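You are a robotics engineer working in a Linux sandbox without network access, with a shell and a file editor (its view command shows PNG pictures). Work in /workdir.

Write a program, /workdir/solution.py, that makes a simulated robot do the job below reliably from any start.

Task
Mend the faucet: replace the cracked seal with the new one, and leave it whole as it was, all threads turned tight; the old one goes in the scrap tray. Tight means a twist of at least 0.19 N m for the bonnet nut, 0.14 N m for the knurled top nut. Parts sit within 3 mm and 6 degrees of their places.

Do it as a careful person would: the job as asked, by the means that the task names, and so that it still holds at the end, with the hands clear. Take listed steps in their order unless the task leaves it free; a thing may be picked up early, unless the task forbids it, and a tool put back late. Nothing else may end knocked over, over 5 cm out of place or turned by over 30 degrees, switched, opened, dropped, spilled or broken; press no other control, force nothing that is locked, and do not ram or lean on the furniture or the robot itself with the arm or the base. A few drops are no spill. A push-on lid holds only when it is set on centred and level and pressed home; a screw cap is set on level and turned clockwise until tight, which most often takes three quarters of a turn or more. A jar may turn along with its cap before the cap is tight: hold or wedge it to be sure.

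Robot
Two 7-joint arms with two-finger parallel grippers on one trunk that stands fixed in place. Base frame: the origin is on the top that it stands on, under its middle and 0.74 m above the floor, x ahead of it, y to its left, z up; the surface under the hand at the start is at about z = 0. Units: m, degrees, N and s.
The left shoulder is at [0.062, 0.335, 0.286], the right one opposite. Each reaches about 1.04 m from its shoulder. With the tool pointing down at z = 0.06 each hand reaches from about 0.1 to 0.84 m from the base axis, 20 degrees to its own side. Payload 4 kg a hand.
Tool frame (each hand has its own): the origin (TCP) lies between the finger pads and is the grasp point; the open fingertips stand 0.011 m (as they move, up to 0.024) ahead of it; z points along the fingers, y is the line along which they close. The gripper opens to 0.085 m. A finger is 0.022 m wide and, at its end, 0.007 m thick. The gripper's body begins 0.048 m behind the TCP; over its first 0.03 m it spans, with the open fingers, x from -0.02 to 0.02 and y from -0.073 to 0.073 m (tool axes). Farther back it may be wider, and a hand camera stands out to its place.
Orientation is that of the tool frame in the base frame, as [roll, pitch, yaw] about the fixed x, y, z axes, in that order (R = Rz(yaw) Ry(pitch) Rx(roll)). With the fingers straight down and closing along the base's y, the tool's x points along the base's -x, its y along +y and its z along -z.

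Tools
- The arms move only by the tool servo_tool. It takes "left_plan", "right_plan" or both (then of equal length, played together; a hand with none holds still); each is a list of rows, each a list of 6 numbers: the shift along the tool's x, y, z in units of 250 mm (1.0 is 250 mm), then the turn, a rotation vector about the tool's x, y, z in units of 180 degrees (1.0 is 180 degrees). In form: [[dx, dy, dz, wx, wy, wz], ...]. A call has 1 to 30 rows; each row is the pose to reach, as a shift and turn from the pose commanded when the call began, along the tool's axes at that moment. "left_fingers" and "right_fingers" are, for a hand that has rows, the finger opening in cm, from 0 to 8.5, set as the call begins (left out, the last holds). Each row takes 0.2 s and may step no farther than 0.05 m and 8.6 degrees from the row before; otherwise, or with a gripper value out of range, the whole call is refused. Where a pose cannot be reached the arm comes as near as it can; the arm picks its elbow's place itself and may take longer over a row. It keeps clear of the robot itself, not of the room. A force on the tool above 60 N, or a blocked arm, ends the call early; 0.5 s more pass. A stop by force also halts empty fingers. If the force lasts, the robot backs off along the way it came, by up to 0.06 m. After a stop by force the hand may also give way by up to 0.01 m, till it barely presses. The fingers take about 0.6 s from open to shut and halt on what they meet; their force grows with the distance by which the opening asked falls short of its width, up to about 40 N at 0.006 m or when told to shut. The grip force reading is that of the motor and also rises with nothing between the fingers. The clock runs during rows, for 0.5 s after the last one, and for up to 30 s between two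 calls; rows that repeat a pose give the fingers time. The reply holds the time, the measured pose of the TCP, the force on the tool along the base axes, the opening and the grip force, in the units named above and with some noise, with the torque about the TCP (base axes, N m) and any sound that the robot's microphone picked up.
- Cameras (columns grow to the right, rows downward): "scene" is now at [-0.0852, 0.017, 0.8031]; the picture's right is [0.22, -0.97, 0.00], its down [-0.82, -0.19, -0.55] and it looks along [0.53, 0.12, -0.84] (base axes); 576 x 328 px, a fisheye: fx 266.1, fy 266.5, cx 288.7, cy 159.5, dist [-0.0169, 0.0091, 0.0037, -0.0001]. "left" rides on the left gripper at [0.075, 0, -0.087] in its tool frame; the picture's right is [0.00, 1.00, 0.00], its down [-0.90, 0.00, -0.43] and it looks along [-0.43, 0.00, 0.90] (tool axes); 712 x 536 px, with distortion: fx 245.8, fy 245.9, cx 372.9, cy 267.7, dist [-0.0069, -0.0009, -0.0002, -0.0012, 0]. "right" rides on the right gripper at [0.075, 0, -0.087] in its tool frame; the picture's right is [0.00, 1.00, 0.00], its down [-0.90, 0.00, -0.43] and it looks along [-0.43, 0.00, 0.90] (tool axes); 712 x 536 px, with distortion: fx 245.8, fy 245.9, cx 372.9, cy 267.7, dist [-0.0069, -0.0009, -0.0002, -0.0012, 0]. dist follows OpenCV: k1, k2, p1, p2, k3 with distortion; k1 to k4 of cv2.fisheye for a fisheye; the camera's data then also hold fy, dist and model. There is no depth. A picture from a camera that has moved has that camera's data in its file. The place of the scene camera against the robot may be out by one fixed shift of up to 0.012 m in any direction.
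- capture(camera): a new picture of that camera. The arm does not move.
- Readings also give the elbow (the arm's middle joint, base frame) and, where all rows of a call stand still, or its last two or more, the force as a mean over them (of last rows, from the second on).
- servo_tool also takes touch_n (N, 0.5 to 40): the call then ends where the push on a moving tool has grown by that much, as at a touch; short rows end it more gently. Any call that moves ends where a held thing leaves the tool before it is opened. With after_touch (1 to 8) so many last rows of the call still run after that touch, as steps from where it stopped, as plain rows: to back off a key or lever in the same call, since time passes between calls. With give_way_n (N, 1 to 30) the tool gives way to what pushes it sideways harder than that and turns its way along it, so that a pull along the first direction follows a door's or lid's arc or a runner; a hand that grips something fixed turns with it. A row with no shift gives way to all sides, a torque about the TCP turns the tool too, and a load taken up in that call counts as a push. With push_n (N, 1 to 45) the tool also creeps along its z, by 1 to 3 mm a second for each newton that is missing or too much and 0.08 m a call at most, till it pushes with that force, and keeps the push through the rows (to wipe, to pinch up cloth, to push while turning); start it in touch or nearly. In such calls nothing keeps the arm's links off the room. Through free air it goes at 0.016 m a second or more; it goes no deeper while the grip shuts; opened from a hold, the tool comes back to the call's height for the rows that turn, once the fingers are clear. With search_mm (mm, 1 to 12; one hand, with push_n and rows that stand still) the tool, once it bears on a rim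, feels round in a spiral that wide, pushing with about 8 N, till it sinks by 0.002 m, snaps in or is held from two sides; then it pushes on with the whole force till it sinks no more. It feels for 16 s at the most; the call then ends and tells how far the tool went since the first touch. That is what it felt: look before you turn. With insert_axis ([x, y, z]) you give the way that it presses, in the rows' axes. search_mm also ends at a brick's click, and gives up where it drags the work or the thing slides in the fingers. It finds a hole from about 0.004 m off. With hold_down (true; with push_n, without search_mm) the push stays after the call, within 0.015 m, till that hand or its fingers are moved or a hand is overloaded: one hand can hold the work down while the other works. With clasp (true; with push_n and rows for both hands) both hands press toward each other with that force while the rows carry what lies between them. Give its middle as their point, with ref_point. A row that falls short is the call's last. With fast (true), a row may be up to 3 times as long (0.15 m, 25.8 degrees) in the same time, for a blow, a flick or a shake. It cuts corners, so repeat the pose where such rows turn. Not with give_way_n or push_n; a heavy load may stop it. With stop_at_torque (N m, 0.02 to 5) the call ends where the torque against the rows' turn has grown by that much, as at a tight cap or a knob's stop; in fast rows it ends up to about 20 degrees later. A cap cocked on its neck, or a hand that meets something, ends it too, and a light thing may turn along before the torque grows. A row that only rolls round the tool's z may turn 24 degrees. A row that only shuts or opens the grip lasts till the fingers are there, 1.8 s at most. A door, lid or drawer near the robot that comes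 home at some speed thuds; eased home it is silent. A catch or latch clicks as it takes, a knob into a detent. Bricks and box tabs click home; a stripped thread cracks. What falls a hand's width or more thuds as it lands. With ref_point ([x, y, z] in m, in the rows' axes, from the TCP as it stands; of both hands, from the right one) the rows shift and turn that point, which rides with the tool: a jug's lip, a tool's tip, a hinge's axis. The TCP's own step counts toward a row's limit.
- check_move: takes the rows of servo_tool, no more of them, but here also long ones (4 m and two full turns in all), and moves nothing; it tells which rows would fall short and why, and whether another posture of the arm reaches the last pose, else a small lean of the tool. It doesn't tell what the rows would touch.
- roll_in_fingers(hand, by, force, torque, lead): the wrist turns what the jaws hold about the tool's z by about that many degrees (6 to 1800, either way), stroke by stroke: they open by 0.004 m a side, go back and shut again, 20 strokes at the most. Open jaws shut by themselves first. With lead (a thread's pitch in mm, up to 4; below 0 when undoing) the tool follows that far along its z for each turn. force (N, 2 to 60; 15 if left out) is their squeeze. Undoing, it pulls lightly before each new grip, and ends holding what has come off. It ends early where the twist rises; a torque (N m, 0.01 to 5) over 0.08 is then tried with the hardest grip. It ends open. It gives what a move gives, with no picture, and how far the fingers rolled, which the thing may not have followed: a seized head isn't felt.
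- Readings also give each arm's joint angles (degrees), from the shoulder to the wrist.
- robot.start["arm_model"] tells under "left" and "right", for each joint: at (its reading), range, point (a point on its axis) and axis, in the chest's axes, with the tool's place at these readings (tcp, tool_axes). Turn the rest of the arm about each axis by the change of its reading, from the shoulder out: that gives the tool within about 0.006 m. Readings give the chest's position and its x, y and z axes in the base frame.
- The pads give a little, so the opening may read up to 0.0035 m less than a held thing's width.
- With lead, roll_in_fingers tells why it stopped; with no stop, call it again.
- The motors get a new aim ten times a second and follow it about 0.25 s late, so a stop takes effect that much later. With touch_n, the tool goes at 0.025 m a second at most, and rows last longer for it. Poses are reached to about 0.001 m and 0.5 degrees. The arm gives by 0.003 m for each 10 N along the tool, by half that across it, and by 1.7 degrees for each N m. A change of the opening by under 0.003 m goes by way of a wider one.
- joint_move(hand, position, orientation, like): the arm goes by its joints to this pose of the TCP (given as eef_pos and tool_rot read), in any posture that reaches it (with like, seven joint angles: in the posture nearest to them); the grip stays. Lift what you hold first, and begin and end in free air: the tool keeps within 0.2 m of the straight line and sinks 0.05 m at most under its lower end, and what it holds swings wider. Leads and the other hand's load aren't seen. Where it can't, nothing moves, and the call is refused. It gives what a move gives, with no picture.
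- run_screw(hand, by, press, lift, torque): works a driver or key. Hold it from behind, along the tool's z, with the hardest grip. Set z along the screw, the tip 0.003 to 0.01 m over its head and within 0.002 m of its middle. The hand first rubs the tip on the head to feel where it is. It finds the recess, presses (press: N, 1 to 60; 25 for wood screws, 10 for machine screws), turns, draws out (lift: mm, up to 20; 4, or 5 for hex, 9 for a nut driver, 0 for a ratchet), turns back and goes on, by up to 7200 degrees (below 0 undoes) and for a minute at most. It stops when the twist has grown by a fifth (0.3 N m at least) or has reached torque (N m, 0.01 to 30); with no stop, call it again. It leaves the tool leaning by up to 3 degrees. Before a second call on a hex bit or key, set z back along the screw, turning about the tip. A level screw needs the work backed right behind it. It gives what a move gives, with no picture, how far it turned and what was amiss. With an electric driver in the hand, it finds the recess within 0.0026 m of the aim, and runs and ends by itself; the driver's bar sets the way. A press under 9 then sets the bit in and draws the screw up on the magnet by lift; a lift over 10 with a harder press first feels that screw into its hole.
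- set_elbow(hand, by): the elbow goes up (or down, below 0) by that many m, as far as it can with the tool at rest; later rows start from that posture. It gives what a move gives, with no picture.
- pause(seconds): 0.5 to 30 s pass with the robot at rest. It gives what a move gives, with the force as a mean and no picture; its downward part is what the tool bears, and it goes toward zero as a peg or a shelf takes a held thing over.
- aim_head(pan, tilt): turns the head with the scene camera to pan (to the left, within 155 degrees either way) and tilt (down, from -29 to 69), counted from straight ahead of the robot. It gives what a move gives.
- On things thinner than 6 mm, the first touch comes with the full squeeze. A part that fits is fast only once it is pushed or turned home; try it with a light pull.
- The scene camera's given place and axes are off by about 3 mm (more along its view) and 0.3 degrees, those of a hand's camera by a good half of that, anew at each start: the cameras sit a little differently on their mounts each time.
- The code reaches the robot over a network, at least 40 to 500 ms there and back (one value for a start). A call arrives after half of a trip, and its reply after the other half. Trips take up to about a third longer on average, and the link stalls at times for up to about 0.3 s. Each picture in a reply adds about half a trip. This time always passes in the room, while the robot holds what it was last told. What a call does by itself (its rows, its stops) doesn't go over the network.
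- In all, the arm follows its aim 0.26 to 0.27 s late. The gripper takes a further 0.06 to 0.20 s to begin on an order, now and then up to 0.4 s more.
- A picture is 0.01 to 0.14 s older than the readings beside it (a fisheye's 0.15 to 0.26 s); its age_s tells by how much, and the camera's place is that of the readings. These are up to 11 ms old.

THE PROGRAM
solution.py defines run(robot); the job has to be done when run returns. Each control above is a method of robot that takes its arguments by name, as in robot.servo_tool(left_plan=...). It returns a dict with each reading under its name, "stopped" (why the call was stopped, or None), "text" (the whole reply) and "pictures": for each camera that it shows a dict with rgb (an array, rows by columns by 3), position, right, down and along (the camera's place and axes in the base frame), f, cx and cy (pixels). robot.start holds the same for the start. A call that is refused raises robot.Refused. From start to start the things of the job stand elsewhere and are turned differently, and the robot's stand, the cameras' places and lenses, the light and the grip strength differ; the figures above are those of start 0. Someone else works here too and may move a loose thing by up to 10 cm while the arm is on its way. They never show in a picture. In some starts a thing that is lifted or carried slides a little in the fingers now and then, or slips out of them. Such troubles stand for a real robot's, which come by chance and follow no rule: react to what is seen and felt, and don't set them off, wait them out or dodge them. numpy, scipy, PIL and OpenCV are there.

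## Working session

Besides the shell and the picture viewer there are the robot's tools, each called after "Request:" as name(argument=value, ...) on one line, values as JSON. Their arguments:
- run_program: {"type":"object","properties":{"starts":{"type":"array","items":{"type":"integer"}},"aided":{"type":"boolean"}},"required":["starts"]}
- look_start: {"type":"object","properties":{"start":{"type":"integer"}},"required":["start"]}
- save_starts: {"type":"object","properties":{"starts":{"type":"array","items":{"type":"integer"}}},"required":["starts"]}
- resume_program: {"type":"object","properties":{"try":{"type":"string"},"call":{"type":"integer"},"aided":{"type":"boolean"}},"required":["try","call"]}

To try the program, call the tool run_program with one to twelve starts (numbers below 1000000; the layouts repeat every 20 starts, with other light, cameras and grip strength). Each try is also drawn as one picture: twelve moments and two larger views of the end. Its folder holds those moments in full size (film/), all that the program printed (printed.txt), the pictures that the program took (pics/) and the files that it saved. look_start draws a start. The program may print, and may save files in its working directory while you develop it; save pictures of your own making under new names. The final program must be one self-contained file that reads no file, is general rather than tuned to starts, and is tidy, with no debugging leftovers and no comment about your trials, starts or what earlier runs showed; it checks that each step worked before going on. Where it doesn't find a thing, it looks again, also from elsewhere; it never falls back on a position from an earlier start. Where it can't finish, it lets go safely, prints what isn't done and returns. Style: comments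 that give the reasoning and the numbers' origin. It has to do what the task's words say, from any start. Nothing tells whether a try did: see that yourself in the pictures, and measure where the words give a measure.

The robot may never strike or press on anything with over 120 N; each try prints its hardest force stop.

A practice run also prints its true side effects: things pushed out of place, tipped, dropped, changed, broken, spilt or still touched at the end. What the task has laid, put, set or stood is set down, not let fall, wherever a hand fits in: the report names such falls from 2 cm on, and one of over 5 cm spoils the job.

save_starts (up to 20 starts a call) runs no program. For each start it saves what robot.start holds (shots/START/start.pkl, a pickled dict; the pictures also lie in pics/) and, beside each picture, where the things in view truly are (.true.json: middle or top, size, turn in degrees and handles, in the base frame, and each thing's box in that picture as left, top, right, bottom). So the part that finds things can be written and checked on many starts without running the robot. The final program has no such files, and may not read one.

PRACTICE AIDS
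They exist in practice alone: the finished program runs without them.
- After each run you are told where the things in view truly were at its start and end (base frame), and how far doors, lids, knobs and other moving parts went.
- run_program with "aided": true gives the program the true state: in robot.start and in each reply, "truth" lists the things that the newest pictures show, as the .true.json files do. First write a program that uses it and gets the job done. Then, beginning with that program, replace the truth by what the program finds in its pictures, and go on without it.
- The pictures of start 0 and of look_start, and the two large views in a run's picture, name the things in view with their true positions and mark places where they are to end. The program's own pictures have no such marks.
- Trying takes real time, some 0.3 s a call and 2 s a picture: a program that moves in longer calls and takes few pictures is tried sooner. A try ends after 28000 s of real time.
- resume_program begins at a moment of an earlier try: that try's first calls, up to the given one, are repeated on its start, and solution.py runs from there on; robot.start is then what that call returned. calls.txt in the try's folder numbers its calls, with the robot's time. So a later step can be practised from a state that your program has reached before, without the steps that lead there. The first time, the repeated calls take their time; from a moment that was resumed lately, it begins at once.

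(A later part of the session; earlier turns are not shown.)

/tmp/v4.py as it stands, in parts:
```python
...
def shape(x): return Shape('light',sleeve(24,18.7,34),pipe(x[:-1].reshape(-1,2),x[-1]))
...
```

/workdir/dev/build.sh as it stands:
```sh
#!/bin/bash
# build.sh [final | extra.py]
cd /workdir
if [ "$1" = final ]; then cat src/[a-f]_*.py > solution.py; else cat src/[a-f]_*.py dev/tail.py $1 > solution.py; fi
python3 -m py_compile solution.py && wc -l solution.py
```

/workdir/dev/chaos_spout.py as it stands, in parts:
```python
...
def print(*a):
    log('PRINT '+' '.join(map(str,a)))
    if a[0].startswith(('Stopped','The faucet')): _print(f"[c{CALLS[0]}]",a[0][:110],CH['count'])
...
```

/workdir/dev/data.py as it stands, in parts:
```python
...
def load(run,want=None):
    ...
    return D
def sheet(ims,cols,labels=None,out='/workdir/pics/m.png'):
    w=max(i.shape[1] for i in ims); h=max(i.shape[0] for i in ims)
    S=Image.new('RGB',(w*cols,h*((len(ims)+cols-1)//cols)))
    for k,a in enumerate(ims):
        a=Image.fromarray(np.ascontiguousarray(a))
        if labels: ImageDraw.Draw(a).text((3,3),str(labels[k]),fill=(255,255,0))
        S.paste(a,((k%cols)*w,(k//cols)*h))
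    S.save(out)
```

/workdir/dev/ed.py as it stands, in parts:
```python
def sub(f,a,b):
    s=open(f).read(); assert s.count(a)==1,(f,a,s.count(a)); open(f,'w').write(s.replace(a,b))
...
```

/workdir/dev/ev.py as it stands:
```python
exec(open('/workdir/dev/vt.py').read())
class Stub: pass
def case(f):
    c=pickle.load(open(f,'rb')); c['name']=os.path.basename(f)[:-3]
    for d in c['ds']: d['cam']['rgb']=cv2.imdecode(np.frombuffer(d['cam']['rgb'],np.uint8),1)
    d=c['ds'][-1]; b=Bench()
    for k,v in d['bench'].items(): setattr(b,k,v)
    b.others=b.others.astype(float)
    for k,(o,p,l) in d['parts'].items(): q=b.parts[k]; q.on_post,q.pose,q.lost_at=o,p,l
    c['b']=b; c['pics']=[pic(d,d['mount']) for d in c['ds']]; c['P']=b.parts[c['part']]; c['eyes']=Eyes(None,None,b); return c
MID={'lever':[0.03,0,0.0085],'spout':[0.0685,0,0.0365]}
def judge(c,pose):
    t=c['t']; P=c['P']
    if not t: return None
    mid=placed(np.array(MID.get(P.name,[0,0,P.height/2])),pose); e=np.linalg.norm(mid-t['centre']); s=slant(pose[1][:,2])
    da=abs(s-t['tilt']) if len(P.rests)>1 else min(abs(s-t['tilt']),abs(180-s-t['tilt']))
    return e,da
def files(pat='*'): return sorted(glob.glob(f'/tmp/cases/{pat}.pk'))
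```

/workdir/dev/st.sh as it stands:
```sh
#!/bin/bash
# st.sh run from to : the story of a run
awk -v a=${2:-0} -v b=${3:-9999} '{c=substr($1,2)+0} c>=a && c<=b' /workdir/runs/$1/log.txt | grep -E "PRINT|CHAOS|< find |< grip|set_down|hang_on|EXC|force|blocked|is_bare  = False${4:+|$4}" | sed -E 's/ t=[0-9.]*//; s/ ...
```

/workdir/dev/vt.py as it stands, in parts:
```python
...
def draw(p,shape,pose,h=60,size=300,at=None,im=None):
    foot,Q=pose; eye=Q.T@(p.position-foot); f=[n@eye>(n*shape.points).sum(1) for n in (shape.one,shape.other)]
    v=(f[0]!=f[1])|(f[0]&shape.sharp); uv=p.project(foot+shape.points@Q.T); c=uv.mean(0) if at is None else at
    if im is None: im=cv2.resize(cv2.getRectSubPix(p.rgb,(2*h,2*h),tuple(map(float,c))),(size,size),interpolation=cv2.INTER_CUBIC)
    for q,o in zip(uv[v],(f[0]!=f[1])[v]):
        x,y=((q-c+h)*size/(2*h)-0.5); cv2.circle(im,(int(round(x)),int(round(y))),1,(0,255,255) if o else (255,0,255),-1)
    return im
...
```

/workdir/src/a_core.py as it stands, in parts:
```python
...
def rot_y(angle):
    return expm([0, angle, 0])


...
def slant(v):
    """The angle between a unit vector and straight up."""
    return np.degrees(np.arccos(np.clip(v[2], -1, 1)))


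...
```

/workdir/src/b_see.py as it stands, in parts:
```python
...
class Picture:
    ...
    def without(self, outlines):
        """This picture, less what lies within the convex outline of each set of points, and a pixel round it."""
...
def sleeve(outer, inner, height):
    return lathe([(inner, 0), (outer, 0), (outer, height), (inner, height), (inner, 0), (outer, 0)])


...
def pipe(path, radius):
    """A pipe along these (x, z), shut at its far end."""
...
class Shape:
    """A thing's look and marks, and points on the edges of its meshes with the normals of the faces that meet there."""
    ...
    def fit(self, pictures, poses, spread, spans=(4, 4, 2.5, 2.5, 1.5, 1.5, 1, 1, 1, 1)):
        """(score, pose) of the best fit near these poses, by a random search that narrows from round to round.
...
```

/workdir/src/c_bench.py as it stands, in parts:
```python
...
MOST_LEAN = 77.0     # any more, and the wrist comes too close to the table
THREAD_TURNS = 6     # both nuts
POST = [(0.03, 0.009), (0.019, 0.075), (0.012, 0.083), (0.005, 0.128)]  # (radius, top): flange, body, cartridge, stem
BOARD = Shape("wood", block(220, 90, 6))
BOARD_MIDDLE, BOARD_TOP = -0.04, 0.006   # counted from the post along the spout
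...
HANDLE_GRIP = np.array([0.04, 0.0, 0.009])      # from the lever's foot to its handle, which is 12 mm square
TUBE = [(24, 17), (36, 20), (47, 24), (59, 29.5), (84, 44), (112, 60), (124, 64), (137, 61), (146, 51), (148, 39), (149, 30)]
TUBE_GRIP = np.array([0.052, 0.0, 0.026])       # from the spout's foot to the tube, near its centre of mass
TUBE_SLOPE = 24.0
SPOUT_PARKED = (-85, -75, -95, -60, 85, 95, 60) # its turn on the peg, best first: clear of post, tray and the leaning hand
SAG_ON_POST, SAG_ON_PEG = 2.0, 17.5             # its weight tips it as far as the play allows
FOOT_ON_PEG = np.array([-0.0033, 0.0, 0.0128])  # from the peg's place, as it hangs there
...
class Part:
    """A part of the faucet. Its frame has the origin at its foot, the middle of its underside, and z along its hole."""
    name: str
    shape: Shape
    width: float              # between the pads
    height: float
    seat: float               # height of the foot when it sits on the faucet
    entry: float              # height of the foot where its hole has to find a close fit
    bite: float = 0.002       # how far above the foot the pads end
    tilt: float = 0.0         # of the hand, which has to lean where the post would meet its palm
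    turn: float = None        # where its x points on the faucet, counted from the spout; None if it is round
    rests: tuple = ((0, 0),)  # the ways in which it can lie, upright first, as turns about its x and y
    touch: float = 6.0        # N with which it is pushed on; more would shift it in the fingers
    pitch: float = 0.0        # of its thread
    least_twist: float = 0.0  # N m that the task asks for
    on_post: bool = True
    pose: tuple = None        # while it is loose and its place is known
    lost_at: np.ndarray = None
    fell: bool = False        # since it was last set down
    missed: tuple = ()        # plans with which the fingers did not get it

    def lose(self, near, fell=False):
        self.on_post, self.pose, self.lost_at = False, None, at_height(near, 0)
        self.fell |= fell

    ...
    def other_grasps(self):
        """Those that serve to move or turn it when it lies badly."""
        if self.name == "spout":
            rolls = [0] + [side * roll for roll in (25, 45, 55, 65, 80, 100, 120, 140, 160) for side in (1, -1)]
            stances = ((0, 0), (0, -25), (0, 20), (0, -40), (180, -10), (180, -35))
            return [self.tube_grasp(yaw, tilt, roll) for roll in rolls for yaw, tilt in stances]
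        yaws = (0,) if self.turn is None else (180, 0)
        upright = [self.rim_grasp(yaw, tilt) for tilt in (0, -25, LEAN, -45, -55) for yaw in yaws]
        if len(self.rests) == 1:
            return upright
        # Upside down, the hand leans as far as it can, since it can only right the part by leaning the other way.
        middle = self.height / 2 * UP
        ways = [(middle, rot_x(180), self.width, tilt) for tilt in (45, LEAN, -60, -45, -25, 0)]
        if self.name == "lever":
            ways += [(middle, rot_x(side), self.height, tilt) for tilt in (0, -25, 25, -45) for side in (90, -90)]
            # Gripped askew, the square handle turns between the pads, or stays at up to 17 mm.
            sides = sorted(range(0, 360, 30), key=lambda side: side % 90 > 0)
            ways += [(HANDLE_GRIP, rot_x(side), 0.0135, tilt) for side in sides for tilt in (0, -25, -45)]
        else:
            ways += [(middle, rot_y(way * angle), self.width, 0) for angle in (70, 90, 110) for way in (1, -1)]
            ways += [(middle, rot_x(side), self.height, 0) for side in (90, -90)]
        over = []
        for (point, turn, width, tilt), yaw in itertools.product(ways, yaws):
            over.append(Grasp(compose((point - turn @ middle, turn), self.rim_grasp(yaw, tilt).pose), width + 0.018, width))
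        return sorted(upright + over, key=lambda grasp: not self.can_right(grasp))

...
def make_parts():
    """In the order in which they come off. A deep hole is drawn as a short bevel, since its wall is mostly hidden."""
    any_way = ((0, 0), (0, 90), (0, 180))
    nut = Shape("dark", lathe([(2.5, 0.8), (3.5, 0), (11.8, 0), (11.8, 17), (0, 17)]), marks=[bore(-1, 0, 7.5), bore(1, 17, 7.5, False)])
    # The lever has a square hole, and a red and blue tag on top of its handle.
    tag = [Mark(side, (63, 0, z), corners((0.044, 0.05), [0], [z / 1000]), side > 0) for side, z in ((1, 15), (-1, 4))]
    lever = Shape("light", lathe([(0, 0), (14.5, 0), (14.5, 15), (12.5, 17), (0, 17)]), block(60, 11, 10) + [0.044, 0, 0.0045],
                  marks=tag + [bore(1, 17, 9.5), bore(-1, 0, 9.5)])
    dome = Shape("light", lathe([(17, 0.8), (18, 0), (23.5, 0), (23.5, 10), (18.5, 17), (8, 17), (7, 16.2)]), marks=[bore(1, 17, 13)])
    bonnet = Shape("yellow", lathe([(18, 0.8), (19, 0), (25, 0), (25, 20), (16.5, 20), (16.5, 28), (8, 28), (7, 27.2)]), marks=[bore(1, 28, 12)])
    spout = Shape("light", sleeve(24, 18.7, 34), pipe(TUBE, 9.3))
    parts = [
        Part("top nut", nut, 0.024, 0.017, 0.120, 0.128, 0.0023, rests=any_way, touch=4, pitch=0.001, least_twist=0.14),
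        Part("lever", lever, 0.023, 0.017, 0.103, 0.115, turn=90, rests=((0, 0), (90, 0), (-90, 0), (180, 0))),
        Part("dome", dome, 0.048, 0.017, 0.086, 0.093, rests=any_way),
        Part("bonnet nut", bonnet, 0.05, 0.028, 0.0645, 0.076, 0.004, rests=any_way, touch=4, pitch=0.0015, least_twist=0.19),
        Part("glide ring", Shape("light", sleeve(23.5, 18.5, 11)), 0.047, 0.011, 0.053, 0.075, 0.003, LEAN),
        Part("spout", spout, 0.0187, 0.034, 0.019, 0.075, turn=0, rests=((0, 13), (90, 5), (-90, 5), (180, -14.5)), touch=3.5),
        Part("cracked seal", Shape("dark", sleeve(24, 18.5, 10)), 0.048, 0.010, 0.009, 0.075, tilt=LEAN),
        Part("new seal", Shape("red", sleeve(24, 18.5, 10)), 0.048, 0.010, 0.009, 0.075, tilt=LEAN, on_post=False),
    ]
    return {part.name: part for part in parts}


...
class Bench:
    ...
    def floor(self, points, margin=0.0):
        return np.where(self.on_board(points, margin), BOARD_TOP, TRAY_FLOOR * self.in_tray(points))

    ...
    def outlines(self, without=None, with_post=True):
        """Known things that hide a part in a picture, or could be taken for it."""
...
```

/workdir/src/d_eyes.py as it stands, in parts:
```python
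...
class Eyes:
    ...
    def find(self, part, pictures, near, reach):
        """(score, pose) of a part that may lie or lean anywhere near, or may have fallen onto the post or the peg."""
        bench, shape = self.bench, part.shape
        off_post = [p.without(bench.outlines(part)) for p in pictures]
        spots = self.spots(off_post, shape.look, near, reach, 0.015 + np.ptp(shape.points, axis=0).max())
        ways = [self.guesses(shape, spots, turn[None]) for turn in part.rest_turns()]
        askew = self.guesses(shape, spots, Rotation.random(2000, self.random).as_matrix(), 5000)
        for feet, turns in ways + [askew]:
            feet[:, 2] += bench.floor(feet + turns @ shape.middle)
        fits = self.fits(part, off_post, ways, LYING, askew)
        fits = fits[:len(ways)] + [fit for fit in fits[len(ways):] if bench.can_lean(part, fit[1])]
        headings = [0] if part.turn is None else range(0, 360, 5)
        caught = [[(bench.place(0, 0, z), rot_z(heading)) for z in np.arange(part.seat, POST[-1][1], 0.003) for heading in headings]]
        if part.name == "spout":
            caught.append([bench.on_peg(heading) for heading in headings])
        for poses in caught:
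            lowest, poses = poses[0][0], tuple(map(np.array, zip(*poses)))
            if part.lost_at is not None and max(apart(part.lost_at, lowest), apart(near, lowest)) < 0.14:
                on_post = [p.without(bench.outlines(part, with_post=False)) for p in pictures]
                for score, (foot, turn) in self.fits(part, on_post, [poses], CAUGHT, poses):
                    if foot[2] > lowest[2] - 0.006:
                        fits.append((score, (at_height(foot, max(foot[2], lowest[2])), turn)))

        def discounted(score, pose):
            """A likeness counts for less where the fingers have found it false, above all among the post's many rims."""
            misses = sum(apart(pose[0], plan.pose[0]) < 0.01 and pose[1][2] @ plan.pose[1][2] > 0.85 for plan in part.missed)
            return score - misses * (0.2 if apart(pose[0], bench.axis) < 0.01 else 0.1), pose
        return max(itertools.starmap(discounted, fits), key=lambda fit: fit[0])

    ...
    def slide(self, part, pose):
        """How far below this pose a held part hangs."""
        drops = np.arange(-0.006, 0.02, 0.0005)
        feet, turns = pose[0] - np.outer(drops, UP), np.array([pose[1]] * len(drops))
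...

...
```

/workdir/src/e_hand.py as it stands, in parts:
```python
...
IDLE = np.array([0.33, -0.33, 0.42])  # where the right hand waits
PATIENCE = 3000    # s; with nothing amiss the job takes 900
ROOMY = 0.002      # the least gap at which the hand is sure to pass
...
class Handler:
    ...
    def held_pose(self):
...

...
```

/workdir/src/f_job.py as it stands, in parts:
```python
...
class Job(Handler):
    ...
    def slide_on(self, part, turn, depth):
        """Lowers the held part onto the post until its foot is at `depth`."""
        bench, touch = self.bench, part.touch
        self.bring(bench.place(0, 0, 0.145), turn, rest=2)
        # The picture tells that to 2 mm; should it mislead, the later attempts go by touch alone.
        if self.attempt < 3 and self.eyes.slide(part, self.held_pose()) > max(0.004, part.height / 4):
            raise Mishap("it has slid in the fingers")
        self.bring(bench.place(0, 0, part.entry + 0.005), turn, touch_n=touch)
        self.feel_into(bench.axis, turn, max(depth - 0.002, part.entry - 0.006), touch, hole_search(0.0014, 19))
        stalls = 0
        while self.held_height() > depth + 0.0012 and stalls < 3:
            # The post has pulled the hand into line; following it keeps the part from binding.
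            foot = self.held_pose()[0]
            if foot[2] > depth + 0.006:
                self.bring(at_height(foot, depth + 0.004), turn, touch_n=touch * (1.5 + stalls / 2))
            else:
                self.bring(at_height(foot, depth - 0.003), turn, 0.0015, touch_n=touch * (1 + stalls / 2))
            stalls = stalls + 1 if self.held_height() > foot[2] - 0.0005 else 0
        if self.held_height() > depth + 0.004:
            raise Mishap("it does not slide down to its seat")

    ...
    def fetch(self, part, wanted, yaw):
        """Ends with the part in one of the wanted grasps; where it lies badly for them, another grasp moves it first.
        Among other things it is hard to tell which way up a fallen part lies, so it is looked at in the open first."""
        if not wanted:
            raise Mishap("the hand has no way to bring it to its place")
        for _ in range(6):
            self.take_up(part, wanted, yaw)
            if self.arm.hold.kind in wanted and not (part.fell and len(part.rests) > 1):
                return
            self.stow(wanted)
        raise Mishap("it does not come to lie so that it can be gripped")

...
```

```bash
cd /workdir; dev/st.sh 026_start59 600 9999 'plan_grip|confirm' | tail -12; echo; dev/st.sh 026_start54 320 380 'plan_grip|confirm|!!' | head; echo;  dev/st.sh 026_start57 314 330 'plan_grip|confirm|!!' | head -8; grep -c . runs/026_start41/log.txt; grep -h "PRINT" runs/026_*/log.txt | sed -E 's/^c[0-9]+ t=[0-9.]+ //; s/ \| p=.*//' | cut -c1-90 | sort | uniq -c | sort -rn | head -30
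```

```text
c607 PIC 76 look<confirm<confirm<grip<take_up | p=[462,225,96] w=63.9
c607 < confirm dome off [1,0,0] ERR [1,-1,-0] true [0.461,0.226,0.009] yaw 179.0 tilt 0 | p=[462,225,96] w=63.9
c610 < grip dome ([461,224,0] [x-90.3 sl0]) lean 0 yaw -90 work True  w=48.0
c623 < plan_grip lever -90.13 = Plan(([401,149,0] [x134.8 sl0]) hand yaw -45 lean 0 back 0.0) gap 12.0 appr 32  w=56.8
c627 PIC 78 look<confirm<confirm<grip<take_up | p=[400,149,97] w=38.8
c627 < confirm lever off [3,-1,0] ERR [3,-1,0] true [0.38,0.17,0.008] yaw 45.0 tilt 3 | p=[400,149,97] w=38.8
c630 < grip lever ([404,147,0] [x135.3 sl0]) lean 0 yaw -45 work True  w=23.0
c648 < plan_grip top nut -59.41 = Plan(([459,152,0] [x-59.4 sl0]) hand yaw -59 lean 0 back 0.0) gap 12.0 appr 32  w=31.9
c652 PIC 80 look<confirm<confirm<grip<take_up | p=[461,155,99] w=39.6
c652 < confirm top nut off [0,16,0] ERR [-10,-22,-0] true [0.471,0.192,0.009] yaw 50.0 tilt 0 | p=[461,155,99] w=39.6
c652 PRINT it is not where it was | p=[461,155,99] w=39.6
c664 PRINT put on the top nut; take the hand away. | p=[461,154,392] w=56.3

c320 !! servo_tool play<play<travel<hop<install heard: thud
c320 CHAOS drop spout | p=[496,110,209] w=22.3
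c321 PRINT it has slipped out of the fingers | p=[496,110,209] w=0.2
c335 < find spout [496,110,0] 0.247 = (0.27 ([494,92,30] [x9.9 sl90])) ERR [82,-58,-48] true [0.485,0.127,0.072] yaw -175.0 tilt 60 
c341 < find spout [496,110,0] 0.39 = (0.57 ([552,108,106] [x-173.7 sl62])) ERR [0,-1,-1] true [0.485,0.127,0.072] yaw -175.0 tilt 60 
c347 < find spout [497,123,0] 0.08 = (0.50 ([553,109,106] [x-174.1 sl61])) ERR [1,-1,-1] true [0.485,0.127,0.072] yaw -175.0 tilt 60 
c348 < plan_grip spout 179.9 = Plan(([553,109,106] [x-174.1 sl61]) hand yaw 154 lean 44 back 0.0) gap 12.0 appr 29  w=84.9
c353 PRINT the fingers do not get round it | p=[506,135,113] w=39.1
c367 < find spout [496,110,0] 0.247 = (0.72 ([525,255,24] [x-151.7 sl90])) ERR [-2,-0,0] true [0.485,0.191,0.018] yaw -151.0 tilt 91 
c373 < find spout [492,201,0] 0.08 = (0.72 ([525,255,24] [x-151.7 sl90])) ERR [-2,-0,0] true [0.485,0.191,0.018] yaw -151.0 tilt 91 

c316 < grip spout ([530,180,23] [x149.1 sl90]) lean 57 yaw 175 work False  w=19.4
c318 !! check_move reaches<choose<park<stow<fetch would fall short: row 2,3 (row 2: joint 4 at its end (1 is at the shoulder); short by 0.022 m and 13.0 degrees; another 
c319 !! check_move reaches<choose<park<stow<fetch would fall short: row 2,3 (row 2: joint 4 at its end (1 is at the shoulder); short by 0.026 m and 14.0 degrees; another 
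c322 !! servo_tool play<play<travel<hop<park out of reach,approached as far as the arm can: row 1 (row 1: joint 4 at its end (1 is at the shoulder); short by 0.005 m and 
c322 PRINT the pose is out of reach | p=[462,180,191] w=19.4
c324 !! check_move reaches<choose<park<stow<regroup would fall short: row 3 (row 3: joint 4 at its end (1 is at the shoulder); short by 0.033 m and 20.0 degrees; another 
c327 > set_down Plan(([315,119,3] [x113.8 sl9]) hand yaw 143 lean 56 back 6.9) 
198
     12 PRINT put on the spout: it has slipped out of the fingers
     10 PRINT put on the spout: the hand has no room at it
      7 PRINT take off the spout: the fingers do not get round it
      7 PRINT put on the spout: it does not slide down to its seat
      5 PRINT take off the spout: it has slipped out of the fingers
      5 PRINT The faucet has its new seal and is whole again; the cracked seal lies in the tray.
      4 PRINT take off the spout: it is nowhere but where the fingers have missed it
      4 PRINT put on the spout: it has slid in the fingers
      3 PRINT take off the bonnet nut: it has slipped out of the fingers
      3 PRINT put the cracked seal in the tray: it has slipped out of the fingers
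      3 PRINT put on the spout: the fingers do not get round it
      2 PRINT take off the glide ring: it has slipped out of the fingers
      2 PRINT put on the new seal: the fingers do not get round it
      2 PRINT Stopped, as it has taken too long. Not done: take off the spout; put the cracked sea
      2 PRINT Stopped, as it has taken too long. Not done: put on the spout; put on the glide ring
      1 PRINT take off the top nut: it has slipped out of the fingers
      1 PRINT take off the dome: it has slipped out of the fingers
      1 PRINT put on the top nut: it is not where it was
      1 PRINT put on the spout: the pose is out of reach
      1 PRINT put on the spout: it is nowhere but where the fingers have missed it
      1 PRINT put on the dome: it has slipped out of the fingers
      1 PRINT Stopped, as the glide ring is nowhere to be seen. Not done: take off the glide ring;
      1 PRINT Stopped, as it went wrong 12 times. Not done: put on the spout; put on the glide rin
      1 PRINT Stopped, as it has taken too long. Not done: put on the top nut; take the hand away.
```

```bash
cd /workdir; cat dev/evf.py | head -40; ls /tmp/cases | wc -l; cat dev/ed.py
```

```text
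exec(open('/workdir/dev/ev.py').read())
from multiprocessing import Pool
def work(f):
    c=case(f); t0=time.process_time(); sc,pose=c['eyes'].find(c['P'],c['pics'],c['near'],c['reach']); t=c['t']
    return dict(name=c['name'],part=c['part'],score=sc,pose=pose,j=judge(c,pose),t=t,off=t and float(abs(np.array(t['centre'])-c['near'])[:2].max()/c['reach']),dist=t and float(apart(np.array(t['centre']),c['near'])),reach=c['reach'],cpu=time.process_time()-t0)
if __name__=='__main__':
    L=[f for pat in sys.argv[2:] for f in files(pat)]
    pickle.dump(Pool(2).map(work,L,1),open(sys.argv[1],'wb'))
274
def sub(f,a,b):
    s=open(f).read(); assert s.count(a)==1,(f,a,s.count(a)); open(f,'w').write(s.replace(a,b))
A,B,C,D,E,F=['/workdir/src/'+n for n in('a_core.py','b_see.py','c_bench.py','d_eyes.py','e_hand.py','f_job.py')]
```

```bash
cd /workdir; cp -r src old/src_026; cat dev/ev.py; python3 dev/fs.py 026 2>&1 | tail -3; ls /tmp/cases | grep -c spout; ls /tmp/cases | grep -E "026.*(glide|new|crack)"
```

```text
exec(open('/workdir/dev/vt.py').read())
class Stub: pass
def case(f):
    c=pickle.load(open(f,'rb')); c['name']=os.path.basename(f)[:-3]
    for d in c['ds']: d['cam']['rgb']=cv2.imdecode(np.frombuffer(d['cam']['rgb'],np.uint8),1)
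    d=c['ds'][-1]; b=Bench()
    for k,v in d['bench'].items(): setattr(b,k,v)
    b.others=b.others.astype(float)
    for k,(o,p,l) in d['parts'].items(): q=b.parts[k]; q.on_post,q.pose,q.lost_at=o,p,l
    c['b']=b; c['pics']=[pic(d,d['mount']) for d in c['ds']]; c['P']=b.parts[c['part']]; c['eyes']=Eyes(None,None,b); return c
MID={'lever':[0.03,0,0.0085],'spout':[0.0685,0,0.0365]}
def judge(c,pose):
    t=c['t']; P=c['P']
    if not t: return None
    mid=placed(np.array(MID.get(P.name,[0,0,P.height/2])),pose); e=np.linalg.norm(mid-t['centre']); s=slant(pose[1][:,2])
    da=abs(s-t['tilt']) if len(P.rests)>1 else min(abs(s-t['tilt']),abs(180-s-t['tilt']))
    return e,da
def files(pat='*'): return sorted(glob.glob(f'/tmp/cases/{pat}.pk'))
65
026_47_156_glide.pk
026_49_264_new.pk
026_50_222_glide.pk
026_50_228_glide.pk
026_54_196_cracked.pk
026_54_202_cracked.pk
026_59_197_cracked.pk
026_59_203_cracked.pk
026_59_248_new.pk
026_66_235_cracked.pk
026_66_241_cracked.pk
```

```bash
cd /workdir; cat > /tmp/tube.py <<'E'
exec(open('/workdir/dev/ev.py').read())
import itertools
cs=[case(f) for f in files('026_*spout')]
cs=[c for c in cs if c['t'] and c['reach']<0.1 and c['old'][0]>0.55 and c['t']['centre'][2]<0.03]
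print(len(cs))
for tip in [(149,30),(149,33),(149,35),(148.5,36.5)]:
    T=TUBE[:-2]+[(148,41) if tip[1]>32 else (148,39),tip]
    sh=Shape("light", sleeve(24, 18.7, 34), pipe(T, 9.3))
    low=[(sh.points@rot_y(a)[2]).min()*1000 for a in (13,14,15,15.5)]
    out=[]
    for c in cs[:12]:
        pics=[p.without(c['b'].outlines(c['P'])) for p in c['pics']]
        s,pose=c['eyes'].find(c['P'],c['pics'],c['near'],c['reach']) if 'pose' not in c else (0,c['pose']); c['pose']=pose
        s,p=sh.fit(pics,pose,np.array([.001,.001,.001,1,1,1]),(1.5,1.5,1,1,1,1)); out.append((s,slant(p[1][:,2]),c['t']['tilt']))
    out=np.array(out); print(tip,np.round(low,1),out[:,0].mean().round(3),[(round(a,1),b) for _,a,b in out if b<30])
E
time python3 /tmp/tube.py
```

```text
7
(149, 30) [ -5.4  -8.1 -10.9 -12.3] 0.703 [(np.float64(15.7), np.float64(15.0))]
(149, 33) [-5.4 -5.8 -7.9 -9.3] 0.69 [(np.float64(15.3), np.float64(15.0))]
(149, 35) [-5.4 -5.8 -6.2 -7. ] 0.686 [(np.float64(15.3), np.float64(15.0))]
(148.5, 36.5) [-5.4 -5.8 -6.2 -6.4] 0.684 [(np.float64(15.2), np.float64(15.0))]
real	4m8.399s
user	7m4.894s
sys	0m4.841s
```

```bash
cd /workdir; python3 - <<'E'
exec(open('/workdir/dev/ed.py').read())
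sub(C,"(148, 39), (149, 30)]","(148, 41), (149, 35)]")
sub(C,"rests=((0, 13), (90, 5)","rests=((0, 15), (90, 5)")
sub(C,"""    rests: tuple = ((0, 0),)  # the ways in which it can lie, upright first, as turns about its x and y
""","""    rests: tuple = RING_RESTS # the ways in which it can lie, upright first, as turns about its x and y
""")
sub(C,"""THREAD_TURNS = 6     # both nuts
""","""THREAD_TURNS = 6     # both nuts
RING_RESTS = ((0, 0), (0, 90))  # flat or on edge: a ring is the same both ways up
""")
sub(C,"""        if len(self.rests) == 1:
            return upright
""","")
sub(C,"""    any_way = ((0, 0), (0, 90), (0, 180))
""","""    any_way = RING_RESTS + ((0, 180),)
""")
sub(F,"not (part.fell and len(part.rests) > 1)","not (part.fell and part.rests != RING_RESTS)")
sub(D,"bench.floor(feet + turns @ shape.middle)","bench.floor(feet + turns[:, :, 2] * part.height / 2)")
sub(F,"""        # The picture tells that to 2 mm; should it mislead, the later attempts go by touch alone.
        if self.attempt < 3 and self.eyes.slide(part, self.held_pose()) > max(0.004, part.height / 4):
""","""        # A picture tells to 2 mm how low it hangs, save for the spout, which the fingers half hide.
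        # Should the picture mislead, the later attempts go by touch alone.
        if self.attempt < 3 and part.name != "spout" and self.eyes.slide(part, self.held_pose()) > max(0.004, part.height / 4):
""")
sub(E,"PATIENCE = 3000    # s; with nothing amiss the job takes 900","PATIENCE = 2200    # s; with nothing amiss the job takes 900")
E
grep -n "rests" src/*.py | cut -c1-170; cat dev/fk.sh; cp /tmp/f1.txt /tmp/f1_old.txt; cp /tmp/f2.txt /tmp/f2_old.txt; (time bash dev/fk.sh) 2>&1 | tail -5
```

```text
src/c_bench.py:53:    rests: tuple = RING_RESTS # the ways in which it can lie, upright first, as turns about its x and y
src/c_bench.py:68:        return np.array([rot_y(y) @ rot_x(x) for x, y in self.rests])
src/c_bench.py:145:        Part("top nut", nut, 0.024, 0.017, 0.120, 0.128, 0.0023, rests=any_way, touch=4, pitch=0.001, least_twist=0.14),
src/c_bench.py:146:        Part("lever", lever, 0.023, 0.017, 0.103, 0.115, turn=90, rests=((0, 0), (90, 0), (-90, 0), (180, 0))),
src/c_bench.py:147:        Part("dome", dome, 0.048, 0.017, 0.086, 0.093, rests=any_way),
src/c_bench.py:148:        Part("bonnet nut", bonnet, 0.05, 0.028, 0.0645, 0.076, 0.004, rests=any_way, touch=4, pitch=0.0015, least_twist=0.19),
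src/c_bench.py:150:        Part("spout", spout, 0.0187, 0.034, 0.019, 0.075, turn=0, rests=((0, 15), (90, 5), (-90, 5), (180, -14.5)), touch=3.5),
src/f_job.py:187:            if self.arm.hold.kind in wanted and not (part.fell and part.rests != RING_RESTS):
cd /workdir/dev; (python3 fake.py 0 1 2 3 4 5 6 7 8 9 > /tmp/f1.txt 2>&1 & python3 fake.py 10 11 12 13 14 15 16 17 18 19 > /tmp/f2.txt 2>&1; wait); cat /tmp/f1.txt /tmp/f2.txt | sed 's/The faucet has.*/OK/; s/np.float64//g' | cut -c1-400
  -> sim 658 cpu 7 calls 294 checks 48 []

real	1m25.113s
user	2m41.449s
sys	0m4.297s
```

```bash
cd /workdir; diff -r old/src_026 src | cut -c1-200; echo; diff <(grep -v "sim " /tmp/f1.txt; grep -v "sim " /tmp/f2.txt) <(grep -v "sim " /tmp/f1_old.txt; grep -v "sim " /tmp/f2_old.txt) | cut -c1-260 | head -20; cat /tmp/f1.txt /tmp/f2.txt | grep -c "whole again"; cat /tmp/f1.txt /tmp/f2.txt | grep "sim " | grep -v "\[\]"
```

```text
diff -r old/src_026/c_bench.py src/c_bench.py
8a9
> RING_RESTS = ((0, 0), (0, 90))  # flat or on edge: a ring is the same both ways up
17c18
< TUBE = [(24, 17), (36, 20), (47, 24), (59, 29.5), (84, 44), (112, 60), (124, 64), (137, 61), (146, 51), (148, 39), (149, 30)]
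---
> TUBE = [(24, 17), (36, 20), (47, 24), (59, 29.5), (84, 44), (112, 60), (124, 64), (137, 61), (146, 51), (148, 41), (149, 35)]
52c53
<     rests: tuple = ((0, 0),)  # the ways in which it can lie, upright first, as turns about its x and y
---
>     rests: tuple = RING_RESTS # the ways in which it can lie, upright first, as turns about its x and y
101,102d101
<         if len(self.rests) == 1:
<             return upright
136c135
<     any_way = ((0, 0), (0, 90), (0, 180))
---
>     any_way = RING_RESTS + ((0, 180),)
151c150
<         Part("spout", spout, 0.0187, 0.034, 0.019, 0.075, turn=0, rests=((0, 13), (90, 5), (-90, 5), (180, -14.5)), touch=3.5),
---
>         Part("spout", spout, 0.0187, 0.034, 0.019, 0.075, turn=0, rests=((0, 15), (90, 5), (-90, 5), (180, -14.5)), touch=3.5),
diff -r old/src_026/d_eyes.py src/d_eyes.py
127c127
<             feet[:, 2] += bench.floor(feet + turns @ shape.middle)
---
>             feet[:, 2] += bench.floor(feet + turns[:, :, 2] * part.height / 2)
diff -r old/src_026/e_hand.py src/e_hand.py
6c6
< PATIENCE = 3000    # s; with nothing amiss the job takes 900
---
> PATIENCE = 2200    # s; with nothing amiss the job takes 900
diff -r old/src_026/f_job.py src/f_job.py
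149,150c149,151
<         # The picture tells that to 2 mm; should it mislead, the later attempts go by touch alone.
<         if self.attempt < 3 and self.eyes.slide(part, self.held_pose()) > max(0.004, part.height / 4):
---
>         # A picture tells to 2 mm how low it hangs, save for the spout, which the fingers half hide.
>         # Should the picture mislead, the later attempts go by touch alone.
>         if self.attempt < 3 and part.name != "spout" and self.eyes.slide(part, self.held_pose()) > max(0.004, part.height / 4):
186c187
<             if self.arm.hold.kind in wanted and not (part.fell and len(part.rests) > 1):
---
>             if self.arm.hold.kind in wanted and not (part.fell and part.rests != RING_RESTS):

2c2
< 1: top n [90, -90] 0; lever [150, -60] 0; dome [90, -165] 0; bonne [210, 30] 0; glide [240, -45] 38; crack [-270, 3] 38; <spout back 1.3 g0> The faucet has its new seal and is whole again; the cracked seal lies in the tray.
---
> 1: top n [90, -90] 0; lever [150, -60] 0; dome [90, -165] 0; bonne [210, 30] 0; glide [225, -60] 38; crack [-270, 3] 38; <spout back 1.3 g0> The faucet has its new seal and is whole again; the cracked seal lies in the tray.
4c4
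< 3: top n [90, -90] 0; lever [150, -60] 0; dome [90, -165] 0; bonne [225, 0] 0; glide [180, -180] 38; crack [255, -75] 38; <crack back 0.0 g4> crack [-271, 2] 45; <spout back 6.2 g0> The faucet has its new seal and is whole again; the cracked seal lies in the
---
> 3: top n [90, -90] 0; lever [150, -60] 0; dome [90, -165] 0; bonne [225, 0] 0; glide [165, -195] 38; crack [240, -90] 38; <crack back 0.0 g4> crack [-271, 2] 45; <spout back 6.2 g0> The faucet has its new seal and is whole again; the cracked seal lies in the
14c14
< 13: top n [90, -90] 0; lever [150, -60] 0; dome [90, -165] 0; bonne [180, -180] 0; glide [255, -75] 38; crack [15, -240] 38; <crack back 0.0 g4> crack [-271, 1] 45; <spout back 6.2 g0> The faucet has its new seal and is whole again; the cracked seal lies in 
---
> 13: top n [90, -90] 0; lever [150, -60] 0; dome [90, -165] 0; bonne [225, -60] 0; glide [165, -195] 38; crack [15, -240] 38; <crack back 0.0 g4> crack [-271, 1] 45; <spout back 6.2 g0> The faucet has its new seal and is whole again; the cracked seal lies in 
19c19
< 18: top n [90, -90] 0; lever [150, -60] 0; dome [90, -165] 0; bonne [-44, -225] 0; glide [180, -180] 38; crack [-272, 1] 38; <spout back 1.3 g0> The faucet has its new seal and is whole again; the cracked seal lies in the tray.
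---
> 18: top n [90, -90] 0; lever [150, -60] 0; dome [90, -165] 0; bonne [-44, -225] 0; glide [166, -195] 38; crack [-272, 1] 38; <spout back 1.3 g0> The faucet has its new seal and is whole again; the cracked seal lies in the tray.
20
```

```bash
cd /workdir; export OMP_NUM_THREADS=1 OPENBLAS_NUM_THREADS=1; ls /tmp/cases | grep -cE "glide|new|crack"; time timeout 540 python3 dev/evf.py /tmp/rings.pk '*glide' '*new' '*cracked' 2>&1 | tail -3; python3 - <<'E'
import pickle,numpy as np
R=pickle.load(open('/tmp/rings.pk','rb'))
good=0;n=0
for r in R:
    if r['t'] and r['off']<1:
        n+=1; e,da=r['j']
        if e<0.004 and da<12 and r['score']>0.5: good+=1
        else: print('MISS',r['name'],round(r['score'],2),round(1000*e),round(da),'tilt',r['t']['tilt'],'reach',r['reach'],'dist',round(r['dist'],2))
    elif r['score']>0.42: print('absent',r['name'],round(r['score'],2),r['pose'][0].round(3))
print(good,n,[ (r['name'],round(r['score'],2),r['j']) for r in R if '026_50' in r['name']])
E
```

```text
35
MISS 023_69_326_glide 0.99 1 180 tilt 180 reach 0.247 dist 0.12
MISS 023_69_332_glide 0.95 1 180 tilt 180 reach 0.1 dist 0.0
MISS 023_69_473_glide 1.0 1 180 tilt 180 reach 0.39 dist 0.0
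MISS 023_69_485_glide 0.86 1 180 tilt 180 reach 0.39 dist 0.25
MISS 023_76_360_new 0.54 52 90 tilt 0 reach 0.1 dist 0.06
MISS 023_76_377_new 0.53 29 90 tilt 0 reach 0.247 dist 0.03
MISS 021_55_265_cracked 0.18 302 43 tilt 133 reach 0.247 dist 0.06
MISS 023_63_220_cracked 0.88 1 180 tilt 180 reach 0.247 dist 0.13
MISS 023_63_226_cracked 0.89 0 180 tilt 180 reach 0.1 dist 0.0
MISS 023_63_253_cracked 0.88 2 180 tilt 180 reach 0.247 dist 0.01
MISS 023_76_260_cracked 0.58 11 0 tilt 0 reach 0.247 dist 0.0
MISS 026_59_197_cracked 0.57 4 173 tilt 173 reach 0.247 dist 0.1
MISS 026_59_203_cracked 0.69 4 173 tilt 173 reach 0.08 dist 0.0
19 32 [('026_50_222_glide', np.float64(0.89), (np.float64(0.0009636351818171725), np.float64(1.4210854715202004e-14))), ('026_50_228_glide', np.float64(0.91), (np.float64(0.0010215582083953122), np.float64(1.4210854715202004e-14)))]
real	2m28.533s
user	4m48.493s
sys	0m1.683s
```

```bash
cd /workdir; export OMP_NUM_THREADS=1; cat > /tmp/t.py <<'E'
exec(open('/workdir/dev/ev.py').read())
ims=[]
for n in ('023_76_360_new','023_76_377_new'):
    for rests in (((0,0),),RING_RESTS):
        c=case(f'/tmp/cases/{n}.pk'); c['P'].rests=rests
        s,pose=c['eyes'].find(c['P'],c['pics'],c['near'],c['reach']); print(n,len(rests),round(s,2),pose[0].round(3),round(slant(pose[1][:,2])),c['t']['centre'],c['b'].axis.round(3))
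    ims+=[draw(p,c['P'].shape,pose,h=110) for p in c['pics']]
cv2.imwrite('/workdir/pics/m.png',np.vstack([np.hstack(ims[:3]),np.hstack(ims[3:])])[...,::-1])
E
python3 /tmp/t.py
```

```text
023_76_360_new 1 0.51 [0.882 0.077 0.004] 0 [0.906, 0.107, 0.009] [0.65 0.11 0.  ]
023_76_360_new 2 0.54 [0.911 0.16  0.028] 90 [0.906, 0.107, 0.009] [0.65 0.11 0.  ]
023_76_377_new 1 0.5 [0.89  0.099 0.004] 0 [0.899, 0.107, 0.009] [0.65 0.11 0.  ]
023_76_377_new 2 0.53 [0.882 0.105 0.028] 90 [0.899, 0.107, 0.009] [0.65 0.11 0.  ]
```

View /workdir/pics/m.png

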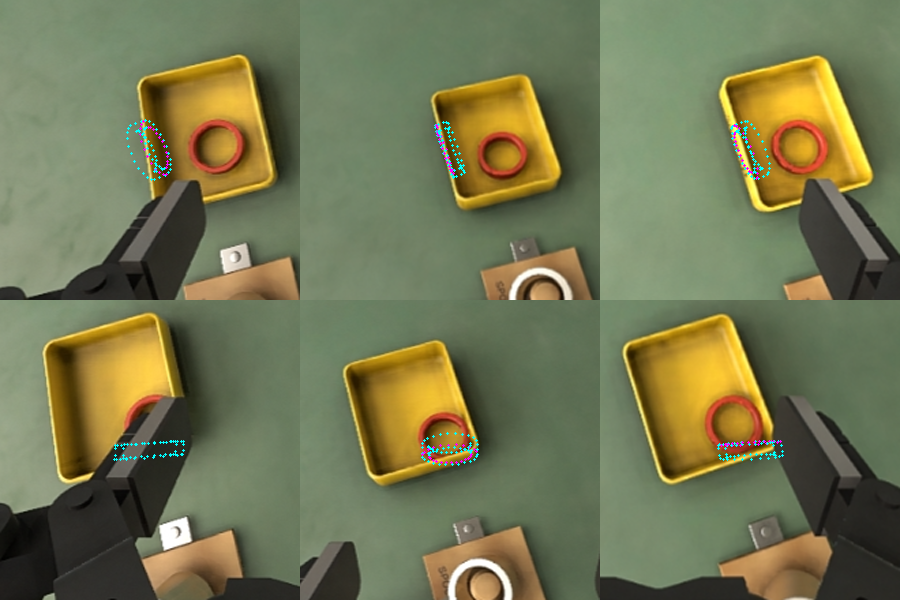

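```bash
cd /workdir; python3 - <<'E'
exec(open('/workdir/dev/ed.py').read())
s=open(C).read()
a=s.index("    width: float              # between the pads"); b=s.index("    def lose(self")
blk=s[a:b]; out=[]
for l in blk.split('\n'):
    if '#' in l:
        code,com=l.split('#',1); l=code.rstrip().ljust(31)+'#'+com
    out.append(l)
s=s[:a]+'\n'.join(out)+s[b:]
s=s.replace("""SPOUT_PARKED = (-85, -75, -95, -60, 85, 95, 60) # its turn on the peg, best first: clear of post, tray and the leaning hand
""","""# The spout's turn on the peg, best first: clear of post, tray and the leaning hand.
SPOUT_PARKED = (-85, -75, -95, -60, 85, 95, 60)
""")
open(C,'w').write(s)
E
sed -n 1,62p src/c_bench.py | tail -24; dev/build.sh final; grep -nE "truth|open\(|pickle|log\(|DEV|chaos" solution.py | grep -v "np.log\|is_open" ; cp solution.py old/final_027.py; cp -r src old/src_027
```

```text
    kind: Grasp


@dataclass(eq=False)
class Part:
    """A part of the faucet. Its frame has the origin at its foot, the middle of its underside, and z along its hole."""
    name: str
    shape: Shape
    width: float               # between the pads
    height: float
    seat: float                # height of the foot when it sits on the faucet
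    entry: float               # height of the foot where its hole has to find a close fit
    bite: float = 0.002        # how far above the foot the pads end
    tilt: float = 0.0          # of the hand, which has to lean where the post would meet its palm
    turn: float = None         # where its x points on the faucet, counted from the spout; None if it is round
    rests: tuple = RING_RESTS  # the ways in which it can lie, upright first, as turns about its x and y
    touch: float = 6.0         # N with which it is pushed on; more would shift it in the fingers
    pitch: float = 0.0         # of its thread
    least_twist: float = 0.0   # N m that the task asks for
    on_post: bool = True
    pose: tuple = None         # while it is loose and its place is known
    lost_at: np.ndarray = None
    fell: bool = False         # since it was last set down
    missed: tuple = ()         # plans with which the fingers did not get it
1586 solution.py
```

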